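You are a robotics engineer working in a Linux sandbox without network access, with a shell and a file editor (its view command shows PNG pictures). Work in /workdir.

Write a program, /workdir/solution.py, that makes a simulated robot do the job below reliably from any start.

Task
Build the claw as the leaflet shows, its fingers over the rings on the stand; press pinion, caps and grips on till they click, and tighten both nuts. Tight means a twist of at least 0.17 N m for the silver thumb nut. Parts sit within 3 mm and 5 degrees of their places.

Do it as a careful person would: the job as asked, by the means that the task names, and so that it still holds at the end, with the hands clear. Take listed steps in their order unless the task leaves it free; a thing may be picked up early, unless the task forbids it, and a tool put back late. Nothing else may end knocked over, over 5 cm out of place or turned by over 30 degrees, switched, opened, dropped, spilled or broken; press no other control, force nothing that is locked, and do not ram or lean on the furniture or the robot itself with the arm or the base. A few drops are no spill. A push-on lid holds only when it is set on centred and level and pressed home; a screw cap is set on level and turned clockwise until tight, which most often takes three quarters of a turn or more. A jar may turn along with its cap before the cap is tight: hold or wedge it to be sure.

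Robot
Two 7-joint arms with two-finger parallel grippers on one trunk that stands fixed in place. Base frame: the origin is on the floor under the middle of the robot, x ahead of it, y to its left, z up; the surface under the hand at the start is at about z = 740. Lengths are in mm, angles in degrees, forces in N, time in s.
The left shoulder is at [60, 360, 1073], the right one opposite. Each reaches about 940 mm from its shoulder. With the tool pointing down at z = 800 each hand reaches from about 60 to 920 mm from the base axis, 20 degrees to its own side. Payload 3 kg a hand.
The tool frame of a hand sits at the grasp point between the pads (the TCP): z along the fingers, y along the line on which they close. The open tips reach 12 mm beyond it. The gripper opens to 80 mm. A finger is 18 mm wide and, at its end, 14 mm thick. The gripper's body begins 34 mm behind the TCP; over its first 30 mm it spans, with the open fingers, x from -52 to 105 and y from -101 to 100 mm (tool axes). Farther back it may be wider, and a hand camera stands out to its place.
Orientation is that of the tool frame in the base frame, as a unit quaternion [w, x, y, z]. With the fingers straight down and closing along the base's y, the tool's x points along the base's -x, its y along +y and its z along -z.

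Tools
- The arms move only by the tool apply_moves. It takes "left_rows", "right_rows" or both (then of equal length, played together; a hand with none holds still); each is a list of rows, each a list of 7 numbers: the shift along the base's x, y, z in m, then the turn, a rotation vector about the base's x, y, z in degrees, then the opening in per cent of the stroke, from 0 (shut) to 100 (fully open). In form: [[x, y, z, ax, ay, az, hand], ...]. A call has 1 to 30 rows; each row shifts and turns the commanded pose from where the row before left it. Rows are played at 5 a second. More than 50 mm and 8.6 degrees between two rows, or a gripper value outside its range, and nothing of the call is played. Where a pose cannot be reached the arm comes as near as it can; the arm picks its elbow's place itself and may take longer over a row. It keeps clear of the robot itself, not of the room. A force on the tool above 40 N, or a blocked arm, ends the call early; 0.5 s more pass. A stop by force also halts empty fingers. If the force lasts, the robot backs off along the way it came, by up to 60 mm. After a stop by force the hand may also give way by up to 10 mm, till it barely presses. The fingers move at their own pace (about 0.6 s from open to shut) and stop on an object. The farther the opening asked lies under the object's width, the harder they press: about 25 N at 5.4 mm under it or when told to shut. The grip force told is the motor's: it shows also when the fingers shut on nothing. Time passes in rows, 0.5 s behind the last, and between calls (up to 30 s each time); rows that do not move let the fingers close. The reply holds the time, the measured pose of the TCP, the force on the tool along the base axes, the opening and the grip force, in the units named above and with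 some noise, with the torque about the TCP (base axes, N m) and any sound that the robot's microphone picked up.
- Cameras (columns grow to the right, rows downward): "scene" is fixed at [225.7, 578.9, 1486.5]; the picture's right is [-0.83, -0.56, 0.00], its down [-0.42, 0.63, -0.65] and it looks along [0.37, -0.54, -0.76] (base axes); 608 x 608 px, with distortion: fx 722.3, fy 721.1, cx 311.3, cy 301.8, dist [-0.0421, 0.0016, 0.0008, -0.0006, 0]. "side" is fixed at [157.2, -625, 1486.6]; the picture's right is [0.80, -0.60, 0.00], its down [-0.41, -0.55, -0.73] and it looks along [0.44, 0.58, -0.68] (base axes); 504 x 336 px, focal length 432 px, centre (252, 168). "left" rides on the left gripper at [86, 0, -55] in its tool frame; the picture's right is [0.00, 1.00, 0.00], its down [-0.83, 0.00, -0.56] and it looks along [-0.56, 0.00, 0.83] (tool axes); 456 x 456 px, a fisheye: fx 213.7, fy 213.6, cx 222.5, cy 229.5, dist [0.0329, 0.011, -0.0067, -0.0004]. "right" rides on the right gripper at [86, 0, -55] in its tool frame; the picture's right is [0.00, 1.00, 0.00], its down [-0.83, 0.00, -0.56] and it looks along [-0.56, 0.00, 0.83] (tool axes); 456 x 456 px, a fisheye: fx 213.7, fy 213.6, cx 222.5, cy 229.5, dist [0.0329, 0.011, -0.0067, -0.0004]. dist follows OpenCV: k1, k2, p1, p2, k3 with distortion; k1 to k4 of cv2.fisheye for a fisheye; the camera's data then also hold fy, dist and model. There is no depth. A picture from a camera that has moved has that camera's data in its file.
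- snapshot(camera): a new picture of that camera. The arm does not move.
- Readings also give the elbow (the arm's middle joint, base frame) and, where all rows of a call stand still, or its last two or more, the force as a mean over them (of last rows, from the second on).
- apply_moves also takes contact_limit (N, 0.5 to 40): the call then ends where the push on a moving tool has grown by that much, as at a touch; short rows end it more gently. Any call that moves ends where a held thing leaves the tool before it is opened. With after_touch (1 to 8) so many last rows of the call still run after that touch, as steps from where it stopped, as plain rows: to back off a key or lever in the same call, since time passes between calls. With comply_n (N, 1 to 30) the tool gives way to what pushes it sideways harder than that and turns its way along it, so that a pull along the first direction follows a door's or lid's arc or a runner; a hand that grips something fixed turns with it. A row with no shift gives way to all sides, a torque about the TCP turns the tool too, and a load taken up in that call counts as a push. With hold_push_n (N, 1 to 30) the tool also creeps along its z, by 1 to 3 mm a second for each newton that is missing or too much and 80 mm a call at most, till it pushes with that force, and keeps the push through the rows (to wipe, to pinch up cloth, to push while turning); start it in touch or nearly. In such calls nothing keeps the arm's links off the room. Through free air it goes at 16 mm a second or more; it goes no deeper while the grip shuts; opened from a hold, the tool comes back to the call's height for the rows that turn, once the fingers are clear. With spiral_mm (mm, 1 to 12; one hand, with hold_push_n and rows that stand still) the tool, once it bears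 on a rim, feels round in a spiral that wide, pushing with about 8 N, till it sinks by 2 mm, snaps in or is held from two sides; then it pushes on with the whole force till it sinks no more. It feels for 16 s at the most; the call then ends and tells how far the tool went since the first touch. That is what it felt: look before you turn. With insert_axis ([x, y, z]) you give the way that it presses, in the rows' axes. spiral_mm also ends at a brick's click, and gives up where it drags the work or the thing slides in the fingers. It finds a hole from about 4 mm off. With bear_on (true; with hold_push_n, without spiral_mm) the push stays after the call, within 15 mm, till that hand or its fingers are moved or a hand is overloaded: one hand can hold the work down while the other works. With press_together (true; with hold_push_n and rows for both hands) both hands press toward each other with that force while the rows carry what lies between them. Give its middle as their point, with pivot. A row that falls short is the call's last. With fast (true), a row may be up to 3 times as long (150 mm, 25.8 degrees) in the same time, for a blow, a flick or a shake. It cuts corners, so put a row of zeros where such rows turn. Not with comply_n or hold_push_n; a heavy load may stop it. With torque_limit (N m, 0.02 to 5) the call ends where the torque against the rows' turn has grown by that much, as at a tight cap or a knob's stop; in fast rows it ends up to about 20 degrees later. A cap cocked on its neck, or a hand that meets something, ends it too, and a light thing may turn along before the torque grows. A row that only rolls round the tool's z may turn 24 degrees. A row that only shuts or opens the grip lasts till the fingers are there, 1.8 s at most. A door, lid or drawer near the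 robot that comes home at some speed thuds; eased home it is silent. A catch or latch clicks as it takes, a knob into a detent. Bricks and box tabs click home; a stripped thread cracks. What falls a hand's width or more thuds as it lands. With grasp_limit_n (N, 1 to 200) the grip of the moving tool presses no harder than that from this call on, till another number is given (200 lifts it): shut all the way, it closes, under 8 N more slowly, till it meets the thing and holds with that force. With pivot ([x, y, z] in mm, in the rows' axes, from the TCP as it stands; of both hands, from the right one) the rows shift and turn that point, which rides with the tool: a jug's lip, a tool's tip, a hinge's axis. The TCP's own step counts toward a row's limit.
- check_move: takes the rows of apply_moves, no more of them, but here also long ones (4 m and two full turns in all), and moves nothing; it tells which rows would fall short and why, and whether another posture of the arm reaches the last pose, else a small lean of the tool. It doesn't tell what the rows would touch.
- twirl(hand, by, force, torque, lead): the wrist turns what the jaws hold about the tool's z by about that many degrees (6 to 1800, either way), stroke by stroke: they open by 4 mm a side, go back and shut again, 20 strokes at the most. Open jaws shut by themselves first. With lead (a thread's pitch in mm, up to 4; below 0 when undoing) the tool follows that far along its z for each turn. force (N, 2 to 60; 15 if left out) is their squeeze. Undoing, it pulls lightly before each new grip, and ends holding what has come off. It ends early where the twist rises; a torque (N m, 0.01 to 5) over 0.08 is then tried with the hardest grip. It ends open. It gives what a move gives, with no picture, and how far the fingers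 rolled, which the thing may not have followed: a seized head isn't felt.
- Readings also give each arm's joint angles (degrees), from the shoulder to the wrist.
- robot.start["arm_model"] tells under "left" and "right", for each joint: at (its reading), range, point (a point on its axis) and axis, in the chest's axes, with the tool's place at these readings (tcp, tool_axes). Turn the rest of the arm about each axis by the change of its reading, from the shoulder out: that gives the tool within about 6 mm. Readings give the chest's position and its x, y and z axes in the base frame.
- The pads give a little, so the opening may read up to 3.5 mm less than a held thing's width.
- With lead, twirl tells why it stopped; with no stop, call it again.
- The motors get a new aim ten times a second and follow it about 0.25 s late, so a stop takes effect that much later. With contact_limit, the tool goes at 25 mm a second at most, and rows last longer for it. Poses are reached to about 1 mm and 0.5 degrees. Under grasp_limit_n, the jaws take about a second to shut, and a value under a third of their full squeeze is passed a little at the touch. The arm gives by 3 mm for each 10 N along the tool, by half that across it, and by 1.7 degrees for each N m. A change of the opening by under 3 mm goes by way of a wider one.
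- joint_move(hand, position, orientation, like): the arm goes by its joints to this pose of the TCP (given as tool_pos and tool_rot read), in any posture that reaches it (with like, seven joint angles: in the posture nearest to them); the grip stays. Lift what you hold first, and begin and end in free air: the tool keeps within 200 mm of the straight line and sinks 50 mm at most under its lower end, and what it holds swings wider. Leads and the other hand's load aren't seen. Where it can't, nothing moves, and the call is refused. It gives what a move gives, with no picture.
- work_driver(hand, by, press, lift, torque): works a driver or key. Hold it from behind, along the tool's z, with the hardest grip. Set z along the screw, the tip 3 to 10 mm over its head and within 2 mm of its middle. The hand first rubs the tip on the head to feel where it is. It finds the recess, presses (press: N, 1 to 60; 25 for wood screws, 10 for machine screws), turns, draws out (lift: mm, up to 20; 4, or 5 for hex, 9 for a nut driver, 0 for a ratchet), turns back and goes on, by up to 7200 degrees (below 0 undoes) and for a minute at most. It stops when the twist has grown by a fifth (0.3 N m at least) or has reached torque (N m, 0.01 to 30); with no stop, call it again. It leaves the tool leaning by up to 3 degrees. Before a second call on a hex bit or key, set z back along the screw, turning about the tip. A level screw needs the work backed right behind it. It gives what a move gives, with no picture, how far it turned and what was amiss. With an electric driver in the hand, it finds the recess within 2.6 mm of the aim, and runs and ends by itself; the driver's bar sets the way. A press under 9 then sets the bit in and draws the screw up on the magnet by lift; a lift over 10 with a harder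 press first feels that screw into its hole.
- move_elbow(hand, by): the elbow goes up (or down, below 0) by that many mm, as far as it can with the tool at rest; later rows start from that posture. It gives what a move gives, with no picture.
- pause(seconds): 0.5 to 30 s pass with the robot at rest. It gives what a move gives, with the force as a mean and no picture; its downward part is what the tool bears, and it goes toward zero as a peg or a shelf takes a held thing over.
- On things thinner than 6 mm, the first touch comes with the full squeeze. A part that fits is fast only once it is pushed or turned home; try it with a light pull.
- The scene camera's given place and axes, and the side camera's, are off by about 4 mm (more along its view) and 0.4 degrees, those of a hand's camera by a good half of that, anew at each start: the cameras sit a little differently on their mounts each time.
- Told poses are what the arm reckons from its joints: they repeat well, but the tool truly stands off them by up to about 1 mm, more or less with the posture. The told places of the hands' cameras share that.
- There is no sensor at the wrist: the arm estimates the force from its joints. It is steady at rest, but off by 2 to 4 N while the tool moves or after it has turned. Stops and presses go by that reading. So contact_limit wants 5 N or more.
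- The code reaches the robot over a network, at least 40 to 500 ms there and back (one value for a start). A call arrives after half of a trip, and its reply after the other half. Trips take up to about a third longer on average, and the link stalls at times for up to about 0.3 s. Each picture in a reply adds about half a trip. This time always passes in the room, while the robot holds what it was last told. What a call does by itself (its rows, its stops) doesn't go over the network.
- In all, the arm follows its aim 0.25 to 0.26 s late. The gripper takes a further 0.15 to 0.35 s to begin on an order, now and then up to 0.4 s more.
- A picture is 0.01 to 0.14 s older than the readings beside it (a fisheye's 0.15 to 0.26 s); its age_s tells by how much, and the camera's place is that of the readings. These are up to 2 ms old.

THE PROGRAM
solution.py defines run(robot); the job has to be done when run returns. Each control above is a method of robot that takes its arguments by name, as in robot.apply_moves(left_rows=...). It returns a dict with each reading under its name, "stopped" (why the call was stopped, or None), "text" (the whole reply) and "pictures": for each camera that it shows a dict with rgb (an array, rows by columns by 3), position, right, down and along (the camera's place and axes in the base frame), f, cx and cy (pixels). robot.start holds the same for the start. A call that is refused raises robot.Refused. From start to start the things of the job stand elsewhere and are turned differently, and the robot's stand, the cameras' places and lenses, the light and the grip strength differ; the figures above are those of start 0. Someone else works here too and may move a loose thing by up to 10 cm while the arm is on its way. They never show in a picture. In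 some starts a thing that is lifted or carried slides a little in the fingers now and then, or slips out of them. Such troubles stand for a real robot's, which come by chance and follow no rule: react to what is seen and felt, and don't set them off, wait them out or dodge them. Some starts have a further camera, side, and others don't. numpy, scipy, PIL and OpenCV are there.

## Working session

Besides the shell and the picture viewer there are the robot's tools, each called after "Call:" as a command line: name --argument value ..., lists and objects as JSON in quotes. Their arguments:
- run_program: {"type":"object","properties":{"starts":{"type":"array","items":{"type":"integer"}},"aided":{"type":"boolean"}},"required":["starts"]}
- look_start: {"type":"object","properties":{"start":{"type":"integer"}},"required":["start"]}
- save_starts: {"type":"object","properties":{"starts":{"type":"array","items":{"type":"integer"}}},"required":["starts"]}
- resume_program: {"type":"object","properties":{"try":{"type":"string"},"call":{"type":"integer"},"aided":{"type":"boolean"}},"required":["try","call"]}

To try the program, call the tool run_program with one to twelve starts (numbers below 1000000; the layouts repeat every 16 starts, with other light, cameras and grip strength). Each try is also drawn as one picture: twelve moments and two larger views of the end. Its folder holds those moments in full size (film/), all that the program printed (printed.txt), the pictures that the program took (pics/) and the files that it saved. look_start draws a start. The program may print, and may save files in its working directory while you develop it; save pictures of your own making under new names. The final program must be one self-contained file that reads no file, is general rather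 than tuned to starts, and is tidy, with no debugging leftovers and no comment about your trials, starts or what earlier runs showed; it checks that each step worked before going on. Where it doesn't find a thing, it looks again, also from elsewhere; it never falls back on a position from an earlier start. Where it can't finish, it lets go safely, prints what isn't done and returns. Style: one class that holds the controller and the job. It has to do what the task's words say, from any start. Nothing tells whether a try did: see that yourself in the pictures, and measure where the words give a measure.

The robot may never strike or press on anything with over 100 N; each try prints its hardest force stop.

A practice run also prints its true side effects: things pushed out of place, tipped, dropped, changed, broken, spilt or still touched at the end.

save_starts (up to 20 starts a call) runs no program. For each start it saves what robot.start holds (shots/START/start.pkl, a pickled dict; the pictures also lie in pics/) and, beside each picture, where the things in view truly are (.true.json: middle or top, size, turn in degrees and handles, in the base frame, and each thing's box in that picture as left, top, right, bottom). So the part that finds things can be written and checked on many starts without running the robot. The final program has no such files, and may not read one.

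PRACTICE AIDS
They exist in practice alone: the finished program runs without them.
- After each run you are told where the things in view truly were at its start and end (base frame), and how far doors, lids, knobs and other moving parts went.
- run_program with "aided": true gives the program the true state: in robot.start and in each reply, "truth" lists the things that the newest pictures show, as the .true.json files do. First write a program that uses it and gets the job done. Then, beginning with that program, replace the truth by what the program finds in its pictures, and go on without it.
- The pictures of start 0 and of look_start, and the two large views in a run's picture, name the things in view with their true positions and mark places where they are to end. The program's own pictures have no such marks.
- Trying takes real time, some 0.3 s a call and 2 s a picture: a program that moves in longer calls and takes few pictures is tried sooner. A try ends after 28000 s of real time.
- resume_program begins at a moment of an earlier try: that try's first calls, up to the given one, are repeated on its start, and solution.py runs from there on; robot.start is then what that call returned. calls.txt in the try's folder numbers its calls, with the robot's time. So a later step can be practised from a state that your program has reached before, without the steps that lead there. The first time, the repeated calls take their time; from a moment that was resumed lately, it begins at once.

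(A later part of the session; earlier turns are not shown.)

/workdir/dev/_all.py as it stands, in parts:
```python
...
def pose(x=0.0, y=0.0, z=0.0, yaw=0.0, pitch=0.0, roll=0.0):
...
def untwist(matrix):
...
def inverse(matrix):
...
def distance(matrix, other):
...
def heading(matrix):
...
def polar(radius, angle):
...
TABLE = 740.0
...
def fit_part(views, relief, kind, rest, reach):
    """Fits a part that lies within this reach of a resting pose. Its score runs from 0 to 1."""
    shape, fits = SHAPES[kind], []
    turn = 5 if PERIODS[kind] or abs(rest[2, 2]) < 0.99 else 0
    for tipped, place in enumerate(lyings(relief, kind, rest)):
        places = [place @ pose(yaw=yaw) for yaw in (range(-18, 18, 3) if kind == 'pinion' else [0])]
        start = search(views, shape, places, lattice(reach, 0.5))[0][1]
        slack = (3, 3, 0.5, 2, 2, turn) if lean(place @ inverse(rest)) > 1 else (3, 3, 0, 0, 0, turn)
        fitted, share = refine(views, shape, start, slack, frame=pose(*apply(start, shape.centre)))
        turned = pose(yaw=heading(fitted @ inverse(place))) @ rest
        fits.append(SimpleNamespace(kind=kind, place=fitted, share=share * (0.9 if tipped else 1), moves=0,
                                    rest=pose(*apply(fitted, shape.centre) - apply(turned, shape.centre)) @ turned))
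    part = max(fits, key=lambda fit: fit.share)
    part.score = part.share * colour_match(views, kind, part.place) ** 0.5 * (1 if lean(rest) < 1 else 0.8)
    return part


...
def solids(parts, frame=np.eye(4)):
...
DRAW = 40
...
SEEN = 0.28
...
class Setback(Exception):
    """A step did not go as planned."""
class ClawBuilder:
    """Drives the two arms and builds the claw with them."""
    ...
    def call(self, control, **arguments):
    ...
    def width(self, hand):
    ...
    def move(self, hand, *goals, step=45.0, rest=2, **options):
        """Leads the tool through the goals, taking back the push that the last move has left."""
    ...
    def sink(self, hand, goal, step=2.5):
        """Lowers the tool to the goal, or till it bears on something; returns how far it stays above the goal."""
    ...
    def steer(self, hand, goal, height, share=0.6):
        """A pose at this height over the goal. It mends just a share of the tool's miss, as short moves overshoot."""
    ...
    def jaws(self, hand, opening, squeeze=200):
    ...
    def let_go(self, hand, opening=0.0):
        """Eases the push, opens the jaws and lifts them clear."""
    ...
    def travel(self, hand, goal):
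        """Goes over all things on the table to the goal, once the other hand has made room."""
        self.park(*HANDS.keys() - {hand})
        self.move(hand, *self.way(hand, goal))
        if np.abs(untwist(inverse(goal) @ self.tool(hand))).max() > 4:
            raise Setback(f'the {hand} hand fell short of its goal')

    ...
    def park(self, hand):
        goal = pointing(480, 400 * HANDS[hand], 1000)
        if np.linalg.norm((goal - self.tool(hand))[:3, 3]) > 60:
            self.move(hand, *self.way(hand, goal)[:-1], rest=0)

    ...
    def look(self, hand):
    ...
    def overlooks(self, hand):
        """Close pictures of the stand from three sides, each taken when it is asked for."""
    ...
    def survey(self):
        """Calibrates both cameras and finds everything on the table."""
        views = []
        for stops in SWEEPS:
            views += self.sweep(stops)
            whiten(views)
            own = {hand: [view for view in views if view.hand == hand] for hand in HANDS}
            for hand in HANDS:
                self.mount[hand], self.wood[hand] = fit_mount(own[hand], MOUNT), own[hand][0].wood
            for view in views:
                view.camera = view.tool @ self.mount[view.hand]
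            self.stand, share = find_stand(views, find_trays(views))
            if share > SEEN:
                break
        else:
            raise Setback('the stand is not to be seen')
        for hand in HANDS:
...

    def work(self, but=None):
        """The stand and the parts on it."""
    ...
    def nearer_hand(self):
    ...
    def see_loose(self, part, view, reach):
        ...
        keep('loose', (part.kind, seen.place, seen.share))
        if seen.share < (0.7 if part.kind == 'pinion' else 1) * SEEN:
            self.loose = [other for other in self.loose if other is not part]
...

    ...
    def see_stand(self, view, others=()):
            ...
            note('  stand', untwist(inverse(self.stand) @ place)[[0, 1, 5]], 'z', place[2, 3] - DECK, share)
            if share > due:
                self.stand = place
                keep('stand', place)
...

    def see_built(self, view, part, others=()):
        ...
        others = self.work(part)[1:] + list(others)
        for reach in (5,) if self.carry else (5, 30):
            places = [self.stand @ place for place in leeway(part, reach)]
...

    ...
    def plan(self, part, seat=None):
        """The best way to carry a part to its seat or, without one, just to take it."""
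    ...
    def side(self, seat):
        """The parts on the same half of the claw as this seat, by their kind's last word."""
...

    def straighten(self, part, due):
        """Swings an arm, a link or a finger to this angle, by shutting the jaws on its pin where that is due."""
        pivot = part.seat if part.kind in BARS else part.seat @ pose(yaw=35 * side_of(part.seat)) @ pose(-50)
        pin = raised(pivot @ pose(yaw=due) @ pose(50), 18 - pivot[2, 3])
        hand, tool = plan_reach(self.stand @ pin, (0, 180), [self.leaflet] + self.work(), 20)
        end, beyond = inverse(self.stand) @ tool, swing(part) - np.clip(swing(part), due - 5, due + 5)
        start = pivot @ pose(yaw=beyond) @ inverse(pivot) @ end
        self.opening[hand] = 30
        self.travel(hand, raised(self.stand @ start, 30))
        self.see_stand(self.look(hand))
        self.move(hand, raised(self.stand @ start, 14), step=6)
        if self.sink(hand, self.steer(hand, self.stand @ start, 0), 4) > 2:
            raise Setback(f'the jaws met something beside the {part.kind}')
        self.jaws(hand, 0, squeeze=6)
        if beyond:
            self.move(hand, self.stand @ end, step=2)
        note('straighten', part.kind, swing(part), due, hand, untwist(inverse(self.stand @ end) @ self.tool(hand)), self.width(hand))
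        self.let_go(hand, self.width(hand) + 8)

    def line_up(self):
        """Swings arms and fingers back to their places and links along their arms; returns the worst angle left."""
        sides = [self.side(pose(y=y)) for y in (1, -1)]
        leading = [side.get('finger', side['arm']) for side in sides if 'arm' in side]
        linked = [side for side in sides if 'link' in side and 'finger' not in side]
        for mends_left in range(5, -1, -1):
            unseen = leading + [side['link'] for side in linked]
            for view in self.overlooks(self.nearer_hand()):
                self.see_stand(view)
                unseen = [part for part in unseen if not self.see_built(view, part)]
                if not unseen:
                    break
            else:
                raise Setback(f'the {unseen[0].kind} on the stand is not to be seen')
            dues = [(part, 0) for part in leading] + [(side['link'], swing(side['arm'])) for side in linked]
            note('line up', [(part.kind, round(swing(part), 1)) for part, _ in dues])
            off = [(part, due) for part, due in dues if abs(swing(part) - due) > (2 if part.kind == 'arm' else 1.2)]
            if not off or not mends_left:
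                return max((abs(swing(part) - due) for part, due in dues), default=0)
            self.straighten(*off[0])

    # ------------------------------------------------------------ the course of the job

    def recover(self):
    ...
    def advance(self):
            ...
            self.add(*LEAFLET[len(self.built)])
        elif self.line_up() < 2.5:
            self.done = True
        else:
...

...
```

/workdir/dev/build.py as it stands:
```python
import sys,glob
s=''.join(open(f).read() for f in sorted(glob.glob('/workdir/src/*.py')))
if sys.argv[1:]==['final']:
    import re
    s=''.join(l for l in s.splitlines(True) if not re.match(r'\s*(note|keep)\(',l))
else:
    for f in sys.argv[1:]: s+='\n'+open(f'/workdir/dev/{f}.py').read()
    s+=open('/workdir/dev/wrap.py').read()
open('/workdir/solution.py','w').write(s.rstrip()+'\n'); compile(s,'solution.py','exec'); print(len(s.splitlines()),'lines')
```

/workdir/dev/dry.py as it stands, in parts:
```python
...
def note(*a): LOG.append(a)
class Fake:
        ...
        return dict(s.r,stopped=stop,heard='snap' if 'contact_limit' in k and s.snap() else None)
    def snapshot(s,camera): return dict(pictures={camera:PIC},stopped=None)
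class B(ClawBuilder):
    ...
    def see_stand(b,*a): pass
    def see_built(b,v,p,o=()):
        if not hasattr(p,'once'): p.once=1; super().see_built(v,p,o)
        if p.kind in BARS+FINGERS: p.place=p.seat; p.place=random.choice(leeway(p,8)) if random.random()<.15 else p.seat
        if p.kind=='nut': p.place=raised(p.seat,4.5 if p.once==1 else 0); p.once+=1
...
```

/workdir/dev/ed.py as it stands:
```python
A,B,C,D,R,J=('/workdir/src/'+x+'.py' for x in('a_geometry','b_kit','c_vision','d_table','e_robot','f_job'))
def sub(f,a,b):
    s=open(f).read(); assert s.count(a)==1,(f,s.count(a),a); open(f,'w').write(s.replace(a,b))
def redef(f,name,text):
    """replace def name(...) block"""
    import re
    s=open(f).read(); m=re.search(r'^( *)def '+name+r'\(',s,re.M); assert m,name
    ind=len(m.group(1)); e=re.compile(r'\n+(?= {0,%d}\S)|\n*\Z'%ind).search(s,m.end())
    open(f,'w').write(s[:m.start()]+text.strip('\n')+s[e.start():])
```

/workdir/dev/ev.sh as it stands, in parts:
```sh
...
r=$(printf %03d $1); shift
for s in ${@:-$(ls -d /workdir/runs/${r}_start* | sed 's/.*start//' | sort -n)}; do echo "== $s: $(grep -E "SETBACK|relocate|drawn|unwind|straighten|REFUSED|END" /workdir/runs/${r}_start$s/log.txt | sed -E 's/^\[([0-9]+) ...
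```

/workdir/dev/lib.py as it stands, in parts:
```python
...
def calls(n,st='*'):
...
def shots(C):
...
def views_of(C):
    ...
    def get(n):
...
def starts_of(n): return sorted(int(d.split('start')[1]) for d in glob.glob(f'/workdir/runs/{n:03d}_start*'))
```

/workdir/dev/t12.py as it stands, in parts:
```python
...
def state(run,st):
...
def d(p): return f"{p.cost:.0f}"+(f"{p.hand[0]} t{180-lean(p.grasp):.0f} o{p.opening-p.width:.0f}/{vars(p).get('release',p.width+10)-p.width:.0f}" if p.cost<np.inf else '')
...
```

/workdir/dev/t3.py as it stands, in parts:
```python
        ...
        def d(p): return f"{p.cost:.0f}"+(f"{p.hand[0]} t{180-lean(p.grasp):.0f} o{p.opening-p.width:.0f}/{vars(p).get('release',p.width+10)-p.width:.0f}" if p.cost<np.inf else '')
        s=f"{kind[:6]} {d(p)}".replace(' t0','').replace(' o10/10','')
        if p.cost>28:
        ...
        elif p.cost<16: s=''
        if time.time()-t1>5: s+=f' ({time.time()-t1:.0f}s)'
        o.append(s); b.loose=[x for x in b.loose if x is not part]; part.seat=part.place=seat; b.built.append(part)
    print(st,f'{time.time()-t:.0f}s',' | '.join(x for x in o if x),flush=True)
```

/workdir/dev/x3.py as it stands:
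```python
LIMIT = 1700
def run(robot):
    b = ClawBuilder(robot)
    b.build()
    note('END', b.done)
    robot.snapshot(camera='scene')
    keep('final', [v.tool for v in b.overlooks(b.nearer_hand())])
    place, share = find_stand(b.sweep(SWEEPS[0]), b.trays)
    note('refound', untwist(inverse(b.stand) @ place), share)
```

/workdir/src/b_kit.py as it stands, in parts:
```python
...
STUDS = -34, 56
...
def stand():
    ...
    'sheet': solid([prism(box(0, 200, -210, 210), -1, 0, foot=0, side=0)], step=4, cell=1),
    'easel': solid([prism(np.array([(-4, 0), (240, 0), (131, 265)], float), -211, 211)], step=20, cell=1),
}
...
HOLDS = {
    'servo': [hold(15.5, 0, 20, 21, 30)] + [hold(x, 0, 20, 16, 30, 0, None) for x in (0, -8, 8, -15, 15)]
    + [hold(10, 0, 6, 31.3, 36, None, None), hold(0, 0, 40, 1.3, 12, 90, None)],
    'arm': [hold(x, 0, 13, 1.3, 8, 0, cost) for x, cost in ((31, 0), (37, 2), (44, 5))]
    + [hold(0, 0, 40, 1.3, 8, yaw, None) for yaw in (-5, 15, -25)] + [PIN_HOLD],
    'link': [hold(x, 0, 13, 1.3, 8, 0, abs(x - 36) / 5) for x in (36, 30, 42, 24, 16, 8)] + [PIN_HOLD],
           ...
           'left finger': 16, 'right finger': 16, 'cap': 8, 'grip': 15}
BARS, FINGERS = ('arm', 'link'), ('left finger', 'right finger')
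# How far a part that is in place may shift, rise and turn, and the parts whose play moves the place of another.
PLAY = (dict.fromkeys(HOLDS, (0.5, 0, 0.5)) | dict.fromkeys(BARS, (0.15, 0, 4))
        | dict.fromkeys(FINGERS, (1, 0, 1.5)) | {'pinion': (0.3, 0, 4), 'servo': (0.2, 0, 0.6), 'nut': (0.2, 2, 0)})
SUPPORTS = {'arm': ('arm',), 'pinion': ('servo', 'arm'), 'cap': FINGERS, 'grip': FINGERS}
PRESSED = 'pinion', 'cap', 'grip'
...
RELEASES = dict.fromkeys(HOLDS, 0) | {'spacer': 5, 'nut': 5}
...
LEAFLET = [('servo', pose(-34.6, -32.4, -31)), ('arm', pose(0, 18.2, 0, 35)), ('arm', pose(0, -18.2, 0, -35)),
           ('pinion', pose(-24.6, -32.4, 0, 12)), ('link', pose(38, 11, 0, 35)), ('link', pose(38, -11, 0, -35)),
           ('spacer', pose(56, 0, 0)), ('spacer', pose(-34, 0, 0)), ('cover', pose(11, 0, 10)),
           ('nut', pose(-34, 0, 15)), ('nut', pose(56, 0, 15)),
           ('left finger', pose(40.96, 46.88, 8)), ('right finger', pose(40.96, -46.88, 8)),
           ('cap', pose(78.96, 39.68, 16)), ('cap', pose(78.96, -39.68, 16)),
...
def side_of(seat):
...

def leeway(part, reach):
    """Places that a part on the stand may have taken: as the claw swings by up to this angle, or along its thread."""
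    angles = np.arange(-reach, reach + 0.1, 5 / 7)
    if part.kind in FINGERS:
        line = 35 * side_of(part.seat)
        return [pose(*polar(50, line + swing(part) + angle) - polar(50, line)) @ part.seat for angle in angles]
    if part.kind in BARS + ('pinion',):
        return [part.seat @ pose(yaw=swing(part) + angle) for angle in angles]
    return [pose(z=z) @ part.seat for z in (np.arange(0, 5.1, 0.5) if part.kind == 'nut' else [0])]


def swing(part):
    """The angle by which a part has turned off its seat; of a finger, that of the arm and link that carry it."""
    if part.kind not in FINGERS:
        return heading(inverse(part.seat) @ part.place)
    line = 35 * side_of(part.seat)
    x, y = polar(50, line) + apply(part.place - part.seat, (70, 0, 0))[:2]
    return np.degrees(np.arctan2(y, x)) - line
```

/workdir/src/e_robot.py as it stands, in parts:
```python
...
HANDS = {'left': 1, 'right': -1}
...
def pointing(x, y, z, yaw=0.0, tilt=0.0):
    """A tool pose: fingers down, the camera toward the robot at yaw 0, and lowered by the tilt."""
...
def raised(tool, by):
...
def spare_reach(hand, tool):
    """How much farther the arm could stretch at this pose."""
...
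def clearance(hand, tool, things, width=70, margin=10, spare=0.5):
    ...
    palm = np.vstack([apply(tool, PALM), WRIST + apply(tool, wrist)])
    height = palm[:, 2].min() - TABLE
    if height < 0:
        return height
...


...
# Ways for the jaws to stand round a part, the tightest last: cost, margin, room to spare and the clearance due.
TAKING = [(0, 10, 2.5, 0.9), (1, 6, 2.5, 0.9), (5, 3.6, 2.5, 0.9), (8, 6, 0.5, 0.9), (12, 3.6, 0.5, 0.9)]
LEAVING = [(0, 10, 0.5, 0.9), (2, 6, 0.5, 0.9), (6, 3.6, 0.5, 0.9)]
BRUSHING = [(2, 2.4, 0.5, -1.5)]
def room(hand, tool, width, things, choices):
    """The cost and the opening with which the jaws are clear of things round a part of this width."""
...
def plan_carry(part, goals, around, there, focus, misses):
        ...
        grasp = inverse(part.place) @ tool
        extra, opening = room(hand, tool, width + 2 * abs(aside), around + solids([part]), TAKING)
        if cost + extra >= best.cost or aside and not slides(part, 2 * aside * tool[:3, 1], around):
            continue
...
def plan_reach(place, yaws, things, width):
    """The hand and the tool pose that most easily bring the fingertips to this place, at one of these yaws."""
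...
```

```bash
cd /workdir/dev && cat > e.py <<'EOF'
from ed import *
sub(R,"""TAKING = [(0, 10, 2.5, 0.9), (1, 6, 2.5, 0.9), (5, 3.6, 2.5, 0.9), (8, 6, 0.5, 0.9), (12, 3.6, 0.5, 0.9)]
""","""TAKING = [(0, 10, 2.5, 0.9), (1, 6, 2.5, 0.9), (5, 3.6, 2.5, 0.9), (8, 6, 0.5, 0.9), (12, 3.6, 0.5, 0.9),
          (45, 6, 2.5, -2.5)]
""")
sub(B,"float), -211, 211)]","float), -212, 212)]")
sub(R,"height = palm[:, 2].min() - TABLE\n","height = palm[:, 2].min() - TABLE + 1\n")

# elbow
sub(J,"""        self.park(*HANDS.keys() - {hand})
        self.move(""","""        self.park(*HANDS.keys() - {hand})
        self.raise_elbow(hand)
        self.move(""")
sub(J,"""        if np.linalg.norm((goal - self.tool(hand))[:3, 3]) > 60:
""","""        if distance(goal, self.tool(hand)) > 60:
            self.raise_elbow(hand)
""")
redef(J,'unwind','''
    def raise_elbow(self, hand):
        """Lifts an elbow that has begun to sink to the side, where the forearm would sweep the room."""
        if abs(self.readings[hand + '_joint angles'][2]) > 25:
            with suppress(Setback):
                self.call('move_elbow', hand=hand, by=300)

    def unwind(self, hand):
        """Gives an arm whose shoulder has wound itself up its first posture back."""
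        if abs(self.readings[hand + '_joint angles'][2]) > 80:
            self.travel(hand, pointing(600, 130 * HANDS[hand], 1000))
            note('unwind', self.readings[hand + '_joint angles'])
            self.call('joint_move', hand=hand, position=list(self.readings[hand + '_tool_pos']),
                      orientation=list(self.readings[hand + '_tool_rot']),
                      like=list(self.robot.start[hand + '_joint angles']))
            note('unwound', self.readings[hand + '_joint angles'])
''')

# line-up
sub(B,"""BARS, FINGERS = ('arm', 'link'), ('left finger', 'right finger')
""","""BARS, FINGERS = ('arm', 'link'), ('left finger', 'right finger')
RIDERS = FINGERS + ('cap', 'grip')
""")
sub(B,"""PLAY = (dict.fromkeys(HOLDS, (0.5, 0, 0.5)) | dict.fromkeys(BARS, (0.15, 0, 4))
        | dict.fromkeys(FINGERS, (1, 0, 1.5)) | {'pinion': (0.3, 0, 4), 'servo': (0.2, 0, 0.6), 'nut': (0.2, 2, 0)})
""","""PLAY = {'servo': (0.2, 0, 0.6), 'arm': (0.15, 0, 4), 'pinion': (0.3, 0, 4), 'link': (0.15, 0, 4),
        'spacer': (0.5, 0, 0), 'cover': (0.5, 0, 0.5), 'nut': (0.2, 2, 0), 'left finger': (1, 0, 1.5),
        'right finger': (1, 0, 1.5), 'cap': (0.5, 0, 0), 'grip': (1, 0, 0)}
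""")
redef(B,'leeway','''
def leeway(part, reach):
    """Places that a part on the stand may have taken: as the claw swings by up to this angle, or along its thread."""
    angles = swing(part) + np.arange(-reach, reach + 0.1, 5 / 7)
    if part.kind in RIDERS:
        line = 35 * side_of(part.seat)
        return [pose(*polar(50, line + angle) - polar(50, line)) @ part.seat for angle in angles]
    if part.kind in BARS + ('pinion',):
        return [part.seat @ pose(yaw=angle) for angle in angles]
    return [pose(z=z) @ part.seat for z in (np.arange(0, 5.1, 0.5) if part.kind == 'nut' else [0])]
''')
redef(B,'swing','''
def swing(part):
    """The angle by which a part has turned off its seat; of one that rides on an arm and a link, theirs."""
    if part.kind not in RIDERS:
        return heading(inverse(part.seat) @ part.place)
    line = 35 * side_of(part.seat)
    x, y = polar(50, line) + (part.place - part.seat)[:2, 3]
    return np.degrees(np.arctan2(y, x)) - line


def astray(part, due):
    """How far a riding part is off its seat, or the pin of an arm or link off the swing that is due."""
    return distance(part.place, part.seat) if part.kind in RIDERS else 50 * np.radians(abs(swing(part) - due))
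''')
redef(J,'straighten','''
    def straighten(self, part, due):
        """Swings a part of the claw to this angle, by shutting the jaws on it or its pin where that is due."""
        line, height = (0, 25) if part.kind == 'grip' else (35 * side_of(part.seat), 18)
        pivot = part.seat if part.kind in BARS else part.seat @ pose(yaw=line) @ pose(-50)
        pin = raised(pivot @ pose(yaw=due) @ pose(50), height - pivot[2, 3])
        hand, tool = plan_reach(self.stand @ pin, (0, 180), [self.leaflet] + self.work(part), 18)
        end, beyond = inverse(self.stand) @ tool, swing(part) - np.clip(swing(part), due - 3.5, due + 3.5)
        start = pivot @ pose(yaw=beyond) @ inverse(pivot) @ end
        self.opening[hand] = 28
        self.travel(hand, raised(self.stand @ start, 30))
        self.see_stand(self.look(hand))
        self.move(hand, raised(self.stand @ start, 14), step=6)
        if self.sink(hand, self.steer(hand, self.stand @ start, 0), 4) > 2:
            raise Setback(f'the jaws met something beside the {part.kind}')
        self.jaws(hand, 0, squeeze=6)
        if beyond:
            self.move(hand, self.stand @ end, step=2)
        note('straighten', part.kind, swing(part), due, hand, untwist(inverse(self.stand @ end) @ self.tool(hand)), self.width(hand))
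        self.let_go(hand, self.width(hand) + 8)
''')
redef(J,'line_up','''
    def line_up(self):
        """Swings both halves of the claw back to their places; returns how far the worst part stays off."""
        sides = [self.side(pose(y=y)) for y in (1, -1)]
        parts = [side.get('cap') or side.get('finger') or side['arm'] for side in sides if 'arm' in side]
        parts += [side['link'] for side in sides if 'link' in side and 'finger' not in side]
        parts += [side['grip'] for side in sides if 'grip' in side]
        for mends_left in range(5, -1, -1):
            unseen = parts
            for view in self.overlooks(self.nearer_hand()):
                self.see_stand(view)
                unseen = [part for part in unseen if not self.see_built(view, part)]
                if not unseen:
                    break
            else:
                raise Setback(f'the {unseen[0].kind} on the stand is not to be seen')
            dues = [(part, swing(self.side(part.seat)['arm']) if part.kind == 'link' else 0) for part in parts]
            note('line up', [(part.kind, round(float(astray(part, due)), 1)) for part, due in dues])
            off = [(part, due) for part, due in dues if astray(part, due) > (1.05 if part.kind == 'link' else 1.5)]
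            if not off or not mends_left:
                return max((astray(part, due) for part, due in dues), default=0)
            self.straighten(*off[0])
''')
sub(J,"self.line_up() < 2.5","self.line_up() < 2.3")
EOF
python e.py; python t12.py; sed -i 's/p.kind in BARS+FINGERS/p.kind in BARS+RIDERS/' dry.py; sed -i 's/    def snapshot(s,camera)/    def move_elbow(s,**k): return dict(s.r,stopped=None)\n    def snapshot(s,camera)/' dry.py; time python dry.py 4 | cut -c1-1500
```

```text
[ 891.41 -291.42  740.  ]
0 0 57r t31 o10/10 0 73r t30 o6/10 [ 890. -291.  762.   28.  -12.   76.] 2 5.0
2 0 66r t32 o10/10 0 75r t30 o6/10 [ 891. -291.  762.   28.  -16.   81.] 9 4.5
0 2 71r t32 o10/10 0 73r t30 o6/10 [ 889. -289.  762.   30.  -13.   87.] 3 5.9
3 3 78r t30 o6/10 0 75r t30 o6/10 [ 894. -288.  757.   26.  -15.   60.] 5 5.3
0 5 116r t32 o6/10 0 inf [ 889. -286.  762.   30.  -13.   87.] 3 5.2
6 0 69r t32 o10/10 0 81r t30 o6/10 [ 895. -291.  762.   28.  -16.   81.] 5 4.9
-20 0 25r t30 o10/10 0 26r t30 o10/10 [ 871. -291.  757.   27.  -12.   66.] 20 6.0
-20 8 60r t50 o38/10 -14.25 inf [ 857. -280.  758.   49.  -10. -102.] 15 10.3
-40 10 28r t26 o10/10 0 34r t45 o10/10 [ 850. -281.  760.   25.   -6.  -91.] 25 6.6
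-2 -2 29r t30 o10/10 0 27r t30 o10/10 [ 889. -293.  757.   26.  -15.   60.] 10 3.6
10 -10 39r t31 o10/10 0 inf [ 901. -301.  760.   23.  -20.   58.] 13 3.2
30 -30 61r t30 o67/10 28.5 inf [ 898. -305.  759.   24.  -18.   54.] 8 4.8
30 -50 48r t30 o67/10 28.5 inf [ 918. -370.  759.   -3.  -30.  174.] 17 3.1
60 -70 64r t40 o67/10 28.5 inf [ 943. -389.  759.  -12.  -38.  162.] 2 3.5
===== 0 servo
pick servo right cost 5.68 at [ 587. -469.  740.] grasp [15.5 -0.  33. ] tool [ 0. -0. 35.] open 10 2.4
  shut [ 0.  0.  0.  0.  0. -0.] w 19
  over2 [-0.   0.  16.5 -0.  -0.   0. ]
  entry [-0.  0. 11. -0. -0.  0.] above 0.0
  down  [ 0.  -0.  -0.3 -0.  -0.  -0. ] False
  built servo [-0.    0.04  0.   -1.47] 0.17
  built servo [-0.    0.04  0.   -1.47] 0.17
===== 1 arm
pick arm left cost 5.75 at [433. 226. 740.] grasp [31.  -0.  13.3] tool [  -0.    0. -114.] open 10 6
  shut [ 0.  0.  0.  0.  0. -0.] w 12
SETBACK x
put down [419.  33. 740.] lean 0.0 above 0.0
line up []
===== 1 arm
pick arm right cost 5.01 at [419.  33. 740.] grasp [31.  -0.  13.3] tool [ 0. -0. 30.] open 10 6
  shut [-0.  0.  0. -0.  0. -0.] w 12
  over2 [-0.  0. 11. -0. -0. -0.]
  entry [-0.   0.   5.5 -0.  -0.   0. ] above 0.0
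  down  [ 0.  -0.  -0.3 -0.  -0.  -0. ] False
  built arm [-0.04 -0.25 -0.    0.54] 0.1
  built arm [  0.08   0.24   0.   -14.04] 0.09
===== 2 arm
pick arm left cost 12.14 at [626. 354. 740.] grasp [31.  -0.  13.3] tool [ -0.  -0. -20.] open 10 6
  shut [ 0.  0.  0.  0. -0.  0.] w 12
  over2 [-0. -0. 11.  0. -0.  0.]
  entry [-0.  -0.   5.5  0.  -0.   0. ] above 0.0
  down  [ 0.   0.  -0.3  0.  -0.   0. ] False
  built arm [ 0.06 -0.07 -0.    0.42] 0.1
  built arm [ 0.06 -0.07 -0.    0.42] 0.1
===== 3 pinion
pick pinion right cost 1.82 at [ 679. -417.  740.] grasp [ 0.  -0.  21.2] tool [ 0. -0. 44.] open 10 10
  shut [-0.  0.  0. -0.  0.  0.] w 13
  over2 [ 0.   0.   9.5 -0.   0.   0. ]
  entry [ 0.  0.  4. -0.  0.  0.] above 0.0
===== 4 link
pick link left cost 4.71 at [530. 203. 740.] grasp [42.  -0.  13.3] tool [  -0.    0. -156.] open 10 10
  shut [-0.  0.  0.  0.  0.  0.] w 12
  over2 [-0.  0. 11. -0. -0.  0.]
  entry [-0.   0.   5.5 -0.  -0.   0. ] above 0.0
  down  [ 0.  -0.  -0.3 -0.  -0.   0. ] False
  built link [ 0.04 -0.05  0.   -0.08] 0.14
  built link [ 0.04 -0.05  0.   -0.08] 0.14
===== 5 link
relocate 52.71
pick link left cost 18.97 at [777. 261. 744.] grasp [50.  0. 22.] tool [ -0.  -0. -53.] open 10 -5
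  shut [-0.  0.  0. -0.  0.  0.] w 4
put down [440.  61. 740.] lean 0.0 above 0.0
pick link left cost 6.2 at [440.  61. 740.] grasp [42.   0.  13.3] tool [ -0.  -0. -90.] open 10 10
  shut [ 0.  0.  0. -0. -0. -0.] w 12
  over2 [-0. -0. 11.  0. -0. -0.]
  entry [-0.  -0.   5.5  0.  -0.  -0. ] above 0.0
  down  [ 0.   0.  -0.3  0.  -0.  -0. ] False
  built link [ 0.04 -0.06  0.   -0.06] 0.14
  built link [ 0.04 -0.06  0.   -0.06] 0.14
===== 6 spacer
pick spacer right cost 3.89 at [ 789. -257.  744.] grasp [ 0.  -0.  17.4] tool [ 2. -5. 24.] open 10 10
  shut [-0.  0.  0. -0. -0. -0.] w 11
  over2 [-0.   0.  18.5 -0.   0.  -0. ]
  entry [-0.  0. 13. -0.  0. -0.] above 0.0
  down  [ 0.  -0.  -0.3 -0.   0.  -0. ] False
  built spacer [-0.84 -0.04 -0.    0.  ] 0.23
  built spacer [-0.84 -0.04 -0.    0.  ] 0.23
===== 7 spacer
pick spacer right cost 13.26 at [ 749. -398.  740.] grasp [-0.  -0.  19.4] tool [ 25.   3. -84.] open 10 10
  shut [ 0.  0.  0. -0.  0.  0.] w 11
  over2 [ 0.  -0.  18.5 -0.  -0.   0. ]
  entry [ 0. -0. 13. -0. -0.  0.] above 0.0
  down  [-0.   0.  -0.3 -0.  -0.   0. ] False
  built spacer [ 0.18  0.58 -0.    0.  ] 0.14
  built spacer [ 0.18  0.58 -0.    0.  ] 0.14
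===== 8 cover
pick cover right cost 2.56 at [ 721. -334.  752.] grasp [-0.   0.  11.2] tool [-0. -0. -0.] open 10 10
  shut [ 0.  0.  0.  0. -0. -0.] w 45
  over2 [ 0.  -0.  13.5 -0.  -0.  -0. ]
  entry [ 0. -0.  8. -0. -0. -0.] above 0.0
  down  [-0.   0.  -0.3 -0.  -0.  -0. ] False
  built cover [ 0.29  1.35 -0.    0.14] 0.11
  built cover [ 0.29  1.35 -0.    0.14] 0.11
===== 9 nut
pick nut right cost 1.48 at [ 627. -204.  744.] grasp [ 0.   0.  16.5] tool [ 0. -0. 60.] open 10 10
  shut [ 0. -0.  0. -0.  0. -0.] w 23
  over2 [ 0.   0.   3.5 -0.   0.  -0. ]
  entry [-0. -0.  0. -0.  0. -0.] above 0.0
  down  [-0. -0. -2. -0.  0. -0.] False
  built nut [ 0.04  0.05  4.54 -0.  ] 0.11
  built nut [ 0.04  0.05  4.54 -0.  ] 0.11
  stroke 3.93 [-34.     0.    36.17] 23
  stroke 3.4 [-34.     0.    35.63] 23
  stroke 2.87 [-34.    0.   35.1] 23
  stroke 2.33 [-34.     0.    34.57] 23
  stroke 1.8 [-34.     0.    34.04] 23
  stroke 1.27 [-34.    0.   33.5] 23
  stroke 0.74 [-34.     0.    32.97] 23
  stroke 0.2 [-34.    -0.    32.44] 23
  yaw 193.74 0.1
  twist [True] 153.74 [-34.    0.   32.7]
  yaw 153.74 0.1
  twist [True, True] 113.74 [-34.    0.   32.7]
  yaw 113.74 0.1
  twist [True, True, True] 73.74 [-34.    0.   32.7]
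  yaw 73.74 0.1
  twist [True, True, True, True] 33.74 [-34.    0.   32.7]
===== 10 nut
pick nut right cost 1.52 at [ 446. -253.  740.] grasp [ 0.   0.  16.5] tool [ 0. -0. 60.] open 10 10
  shut [ 0.  0.  0. -0.  0.  0.] w 23
  over2 [-0.   0.   3.5 -0.  -0.   0. ]
  entry [ 0. -0.  0. -0. -0.  0.] above 0.0
  down  [ 0. -0. -2. -0. -0.  0.] False
  built nut [0.07 0.06 4.64 0.  ] 0.11
  built nut [0.07 0.06 4.64 0.  ] 0.11
  stroke 3.93 [56.    0.   36.17] 23
  stroke 3.4 [56.    0.   35.63] 23
  stroke 2.87 [56.   0.  35.1] 23
  stroke 2.33 [56.    0.   34.57] 23
  stroke 1.8 [56.    0.   34.04] 23
  stroke 1.27 [56.   0.  33.5] 23
  stroke 0.74 [56.    0.   32.97] 23
  stroke 0.2 [56.   -0.   32.44] 23
  yaw 190.22 0.1
  twist [True] 150.22 [56.   0.  32.7]
  yaw 150.22 0.1
  twist [True, True] 110.22 [56.   0.  32.7]
  yaw 110.22 0.1
  twist [True, True, True] 70.22 [56.   0.  32.7]
  yaw 70.22 0.1
  twist [True, True, True, True] 30.22 [56.   0.  32.7]
===== 11 left finger
line up [('arm', 0.0), ('arm', 0.0), ('link', 3.9), ('link', 1.4)]
straighten link -4.43 -0.0 right [ 0. -0.  0. -0.  0. -0.] 23
line up [('arm', 0.0), ('arm', 0.0), ('link', 0.0), ('link', 0.0)]
pick left finger left cost 2.67 at [681. 215. 744.] grasp [50.  -9.5 13.3] tool [ -0.  -0. -10.] open 10 10
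  shut [ 0.  0.  0. -0.  0.  0.] w 13
  over2 [-0.   0.  17.5 -0.  -0.  -0. ]
  entry [-0.  0. 12. -0. -0. -0.] above 0.0
  down  [ 0.  -0.  -0.3 -0.  -0.  -0. ] False
  built left finger [ 0.98 -0.13 -0.   -0.65] 0.15
  built left finger [  5.21 -13.47  -0.    -0.36] 0.18
===== 12 right finger
line up [('left finger', 0.0), ('arm', 0.0), ('link', 0.0)]
pick right finger right cost 5.24 at [700. 124. 744.] grasp [50.   9.4 13.3] tool [ -0.   0. 181.] open 10 10
  shut [-0.  0.  0.  0. -0. -0.] w 13
  over2 [-0.   0.  17.5 -0.  -0.  -0. ]
  entry [-0.  0. 12. -0. -0. -0.] above 0.0
  down  [ 0.  -0.  -0.3 -0.  -0.  -0. ] False
  built right finger [-1.64 -0.07 -0.   -0.96] 0.11
  built right finger [-18.56 -16.43   0.     0.48] 0.08
===== 13 cap
pick cap right cost 0.81 at [ 726. -233.  744.] grasp [ 0.   0.  14.5] tool [ 0. -0. 60.] open 10 10
  shut [0. 0. 0. 0. 0. 0.] w 12
  over2 [-0.   0.   9.5  0.   0.   0. ]
  entry [-0.  0.  4.  0.  0.  0.] above 0.0
===== 14 cap
pick cap right cost 2.1 at [455. -92. 740.] grasp [ 0.   0.  14.5] tool [ 0. -0. 84.] open 10 10
  shut [ 0. -0.  0.  0.  0.  0.] w 12
  over2 [-0.  -0.   9.5 -0.   0.  -0. ]
  entry [-0. -0.  4. -0.  0. -0.] above 0.0
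  down  [ 0.  0. -2. -0.  0. -0.] False
  down  [ 0.   0.  -3.5 -0.   0.  -0. ] False
  down  [ 0.  0. -5. -0.  0. -0.] False
  down  [ 0.  0. -7. -0.  0. -0.] False
  built cap [-3.51 -5.11 -0.   -0.  ] 0.19
  built cap [-3.99 -5.73 -0.   -0.  ] 0.25
===== 15 cap
pick cap right cost 1.0 at [ 507. -290.  740.] grasp [ 0.  -0.  14.5] tool [ 0. -0. 48.] open 10 10
  shut [-0.  0.  0. -0.  0. -0.] w 12
SETBACK x
put down [455. -15. 740.] lean 0.0 above 0.0
  built cap [-2.21  3.74  0.   -0.  ] 0.17
  built cap [ 5.59 -9.73  0.    0.  ] 0.22
line up [('cap', 2.4), ('cap', 0.0)]
straighten cap 2.71 0 right [ 0. -0.  0.  0. -0. -0.] 12
line up [('cap', 0.0), ('cap', 0.0)]
===== 15 cap
pick cap right cost 0.97 at [455. -15. 740.] grasp [-0.   0.  14.5] tool [ 0. -0. 90.] open 10 10
  shut [0. 0. 0. 0. 0. 0.] w 12
  over2 [-0.   0.   9.5 -0.  -0.  -0. ]
  entry [-0.  0.  4. -0. -0. -0.] above 0.0
  down  [ 0. -0. -2. -0. -0. -0.] False
  down  [ 0.  -0.  -3.5 -0.  -0.  -0. ] False
  down  [ 0. -0. -5. -0. -0. -0.] True
===== 16 cap
relocate 27.36
pick cap right cost 29.83 at [ 890. -293.  740.] grasp [ 0.  -0.  17.4] tool [ 26. -15.  60.] open 10 -13
  shut [ 0.  0.  0.  0. -0.  0.] w 12
put down [455. -15. 740.] lean 0.0 above 0.0
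pick cap right cost 2.35 at [455. -15. 740.] grasp [-0.   0.  14.5] tool [ 0. -0. 87.] open 10 10
  shut [-0.  0.  0.  0.  0.  0.] w 12
  over2 [-0.   0.   9.5 -0.  -0.  -0. ]
  entry [-0.  0.  4. -0. -0. -0.] above 0.0
===== 17 grip
pick grip left cost 12.26 at [717.  42. 740.] grasp [ 0.  -0.  20.8] tool [-15.  -2. -84.] open 6 10
  shut [ 0.  0.  0.  0. -0.  0.] w 16
  over2 [ 0.   0.  16.5  0.   0.  -0. ]
  entry [ 0.  0. 11.  0.  0. -0.] above 0.0
  down  [-0. -0. -2.  0.  0. -0.] False
  down  [-0.  -0.  -3.5  0.   0.  -0. ] False
  down  [-0. -0. -5.  0.  0. -0.] True
===== 18 grip
pick grip right cost 1.79 at [515. -47. 740.] grasp [ 0.  -0.  16.7] tool [  0.   0. 132.] open 10 10
  shut [0. 0. 0. 0. 0. 0.] w 16
  over2 [ 0.  -0.  16.5 -0.  -0.   0. ]
  entry [ 0. -0. 11. -0. -0.  0.] above 0.0
  down  [-0.  0. -2. -0. -0.  0.] False
  down  [-0.   0.  -3.5 -0.  -0.   0. ] False
  down  [-0.  0. -5. -0. -0.  0.] True
  built cap [-1.6   1.65 -0.    0.  ] 0.13
  built cap [-15.66  12.65  -0.     0.  ] 0.25
  built cap [ 1.93  4.01 -0.    0.  ] 0.13
  built cap [ 4.1   8.11 -0.    0.  ] 0.24
  built grip [-4.37  5.77 -0.    0.  ] 0.25
  built grip [-5.81 10.27  0.    0.  ] 0.34
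  built grip [3.66 1.78 0.   0.  ] 0.18
  built grip [-16.66 -16.03   0.    -0.  ] 0.18
line up [('cap', 0.0), ('cap', 0.0), ('grip', 0.0), ('grip', 0.0)]
The claw is built.
965.4000000000058 Counter() []
real	1m33.412s
user	1m16.090s
sys	0m0.701s
```

```bash
cd /workdir/dev && nproc && cat > t13.py <<'EOF'
from t12 import *
def note(*a): pass
import lib; lib.note=note
run=int(sys.argv[1])
for st in [int(a) for a in sys.argv[2:]] or starts_of(run):
    b=state(run,st)
    if spare_reach(b.nearer_hand(), b.stand @ pointing(STUDS[1], 0, 30)) < 15: b.stand=b.stand@pose(-40)
    t=time.time(); o=[]
    for kind,seat in LEAFLET:
        part=min([p for p in b.loose if p.kind==kind],key=lambda p:np.linalg.norm((b.stand@seat-p.place)[:3,3])); t1=time.time()
        p=b.plan(part,raised(seat,RELEASES[kind]))
        s=f"{kind[:6]} {d(p)}".replace(' t0','').replace(' o10/10','')
        if p.cost>20:
            p=b.plan(part); s+=' REL '+d(p)+f" a{vars(p).get('aside')}"; x,y,_=(inverse(b.stand)@part.place)[:3,3]
            if p.cost>35 and x>100 and abs(y)<160: b.stand=b.stand@pose(-40); s+=' DRAW '+d(b.plan(part))
        elif p.cost<16: s=''
        if time.time()-t1>8: s+=f' ({time.time()-t1:.0f}s)'
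        o.append(s); b.loose=[x for x in b.loose if x is not part]; part.seat=part.place=seat; b.built.append(part)
    print(st,f'{time.time()-t:.0f}s',' | '.join(x for x in o if x),flush=True)
EOF
timeout 570 python t13.py 13
```

```text
2
16 31s link 20l t15 |  (13s)
17 41s  (9s) | left f 49l t5 o6/10 REL 14l t0 o10/10 a0 (15s)
18 49s servo inf REL 36r t20 o60/10 a25.0 | nut inf REL 6r t22 o10/10 a0 | cap 19l t25 o6/10 (24s)
20 58s link 53l t5 o6/10 REL 19l t0 o10/10 a0 (28s) | cap 73r t30 o6/10 REL 57r t31 o10/10 a0 |  (11s)
21 45s nut inf REL 12r t34 o10/10 a0 (16s) | left f 47l o6/10 REL 6l t0 o10/10 a0 | right  inf REL 23l t0 o10/10 a0
23 32s  (18s)
24 101s right  50l t5 o6/10 REL 5l t0 o10/10 a0 | cap 26r t20 o6/10 REL 13r t10 o6/10 a0 (19s) |  (21s) | grip 24r t35 REL 1r t5 o10/10 a0 (34s) | grip 16r t25 (11s)
25 27s spacer inf REL 40r t20 o39/10 a-14.5 DRAW 16r t30 o10/10 (8s) | right  48l o6/10 REL 7l t5 o10/10 a0
```

```bash
cd /workdir/dev && cat > e.py <<'EOF'
from ed import *
sub(R,"""        extra, opening = room(hand, tool, width + 2 * abs(aside), around + solids([part]), TAKING)
        if cost + extra >= best.cost or aside""","""        affordable = [choice for choice in TAKING if cost + choice[0] < best.cost]
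        extra, opening = room(hand, tool, width + 2 * abs(aside), around + solids([part]), affordable)
        if not opening or aside""")
EOF
python e.py; cat /workdir/runs/013_start*/log.txt | grep ' built ' | sed -E 's/.*built ([a-z ]+) \[.*\] /\1 /; s/(left|right) //' | python -c "
import sys,collections,numpy as np
D=collections.defaultdict(list)
for l in sys.stdin:
    k,v=l.split(); D[k].append(float(v))
for k,v in D.items(): print(k,len(v),np.percentile(v,[0,3,10,50,90]).round(2))"
cat > t14.py <<'EOF'
from lib import *
import lib
def note(*a): pass
lib.note=note
run=int(sys.argv[1])
for st in [int(a) for a in sys.argv[2:]] or starts_of(run):
    C=calls(run,st); V=views_of(C); F=[c for c in C if c.get('tag')=='final']
    if not F: continue
    n=F[0]['n']; ns=[k for k in shots(C) if k<=n][-3:]; vs=[V(k) for k in ns]
    b=ClawBuilder.__new__(ClawBuilder); b.carry=None; b.stand=[c['thing'] for c in C if c.get('tag')=='stand'][-1]; o=[]
    for v in vs:
        b.built=[SimpleNamespace(kind=k,seat=p,place=p) for k,p in LEAFLET]; b.see_stand(v)
        for p in b.built[15:]:
            K=[]; lib.keep=lambda t,x: K.append(x[2])
            b.see_built(v,p); o.append(f'{astray(p,0):.1f}({K[-1]:.2f})')
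        o.append('|')
    print(st,*o)
EOF
python t14.py 13
```

```text
servo 24 [0.35 0.38 0.42 0.56 0.61]
arm 126 [0.59 0.64 0.72 0.79 0.83]
link 102 [0.38 0.42 0.47 0.55 0.71]
spacer 24 [0.29 0.32 0.34 0.44 0.56]
cover 12 [0.59 0.6  0.62 0.67 0.7 ]
nut 50 [0.36 0.49 0.54 0.64 0.74]
finger 346 [0.35 0.54 0.58 0.65 0.72]
16 0.7(0.72) 1.0(0.76) 0.7(0.71) 1.6(0.79) | 0.4(0.74) 0.9(0.61) 0.1(0.81) 1.6(0.66) | 0.7(0.69) 1.4(0.59) 0.2(0.81) 1.8(0.70) |
17 0.5(0.68) 0.7(0.71) 0.3(0.78) 0.7(0.64) | 0.7(0.76) 0.7(0.62) 0.4(0.81) 0.7(0.79) | 1.1(0.55) 1.3(0.41) 0.6(0.78) 1.0(0.72) |
18 0.7(0.64) 1.2(0.64) 1.3(0.67) 1.7(0.70) | 0.6(0.62) 1.9(0.66) 1.4(0.73) 1.9(0.58) | 0.9(0.44) 2.0(0.53) 1.8(0.66) 2.0(0.69) |
20 1.7(0.69) 0.0(0.13) 0.0(0.20) 0.0(0.19) | 2.8(0.63) 0.0(0.23) 8.4(0.35) 0.0(0.21) | 2.3(0.57) 4.2(0.32) 0.0(0.12) 0.0(0.21) |
23 2.3(0.74) 1.9(0.68) 1.2(0.78) 1.1(0.78) | 2.5(0.70) 2.1(0.70) 1.4(0.80) 1.3(0.71) | 2.8(0.44) 2.3(0.61) 0.6(0.62) 1.3(0.72) |
24 0.5(0.71) 0.3(0.68) 3.5(0.68) 2.2(0.74) | 0.6(0.60) 0.5(0.68) 4.2(0.64) 2.6(0.76) | 0.7(0.47) 0.8(0.55) 3.6(0.65) 1.7(0.76) |
25 1.8(0.62) 0.5(0.71) 1.4(0.73) 1.0(0.71) | 2.5(0.68) 0.3(0.55) 1.5(0.78) 1.0(0.63) | 2.6(0.65) 0.8(0.45) 1.7(0.75) 1.3(0.78) |
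26 0.8(0.68) 1.8(0.62) 0.4(0.63) 1.9(0.70) | 0.7(0.59) 2.0(0.67) 0.6(0.75) 1.8(0.70) | 1.1(0.42) 2.7(0.49) 0.6(0.67) 2.2(0.70) |
27 0.5(0.74) 0.5(0.70) 0.5(0.79) 1.0(0.77) | 0.4(0.71) 0.6(0.67) 0.7(0.81) 0.9(0.78) | 0.8(0.51) 0.8(0.55) 0.4(0.50) 0.7(0.82) |
28 1.3(0.75) 0.8(0.75) 1.2(0.80) 1.3(0.81) | 1.5(0.76) 0.6(0.62) 1.3(0.78) 1.4(0.82) | 1.5(0.72) 0.8(0.68) 1.7(0.79) 1.5(0.77) |
31 0.6(0.78) 1.3(0.76) 1.8(0.77) 0.8(0.80) | 0.5(0.70) 2.1(0.68) 2.0(0.83) 1.2(0.77) | 0.6(0.58) 2.1(0.57) 2.2(0.76) 1.4(0.75) |
```

```bash
cd /workdir/dev && timeout 570 python t13.py 13 24 26 27 28 31
```

```text
24 70s right  50l t5 o6/10 REL 5l t0 o10/10 a0 | cap 26r t20 o6/10 REL 13r t10 o6/10 a0 (10s) | grip 24r t35 REL 1r t5 o10/10 a0 (30s) | grip 16r t25 (11s)
26 56s servo inf REL 26r t30 o10/10 a0 | pinion 19l t20 | link inf REL 1l t0 o10/10 a0 (9s) | nut inf REL 0r t0 o10/10 a0 | left f 18l |  (8s) | grip 19r t30 (19s)
27 52s spacer 69r t35 o6/10 REL 62r t15 o6/10 a0 DRAW 19r t20 o6/10 (15s) | cap 28r t30 o6/10 REL 15r t20 o10/10 a0 (19s)
28 19s 
31 45s arm 22l t10 REL 7l t15 o10/10 a0 | link 51l t5 o6/10 REL 19l t0 o10/10 a0 |  (12s)
```

```bash
cd /workdir/dev && cat > e.py <<'EOF'
from ed import *
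sub(J,"for reach in (5,) if self.carry else (5, 30):","for reach, due in ((5, SEEN), (30, 1.5 * SEEN))[:1 if self.carry else 2]:")
sub(J,"""            if share > SEEN:
                part.place = inverse""","""            if share > due:
                part.place = inverse""")
sub(J,"if seen.share < (0.7 if part.kind == 'pinion' else 1) * SEEN:","if seen.share < SEEN:")
sub(D,"""        fits.append(SimpleNamespace(kind=kind, place=fitted, share=share * (0.9 if tipped else 1), moves=0,
""","""        share *= (0.9 if tipped else 1) * (1.4 if kind == 'pinion' else 1)
        fits.append(SimpleNamespace(kind=kind, place=fitted, share=share, moves=0,
""")
EOF
python e.py; sed -i 's/LIMIT = 1700/LIMIT = 1900/' x3.py; python - <<'EOF'
s=open('/workdir/dev/x3.py').read().split("    place, share = find_stand")[0]
open('/workdir/dev/x3.py','w').write(s)
EOF
python dry.py 2 | grep -E "relocate|pick servo|built\.|Stopped|Error|Traceback"; python build.py x3
```

```text
relocate inf
pick servo right cost 35.84 at [ 896. -220.  740.] grasp [ -8.  -25.   31.6] tool [ -4. -20. 169.] open 60.0 -20
pick servo right cost 6.85 at [425. -40. 740.] grasp [15.5  0.  33. ] tool [-0. -0. -0.] open 10 2.4
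The claw is built.
1782 lines
```

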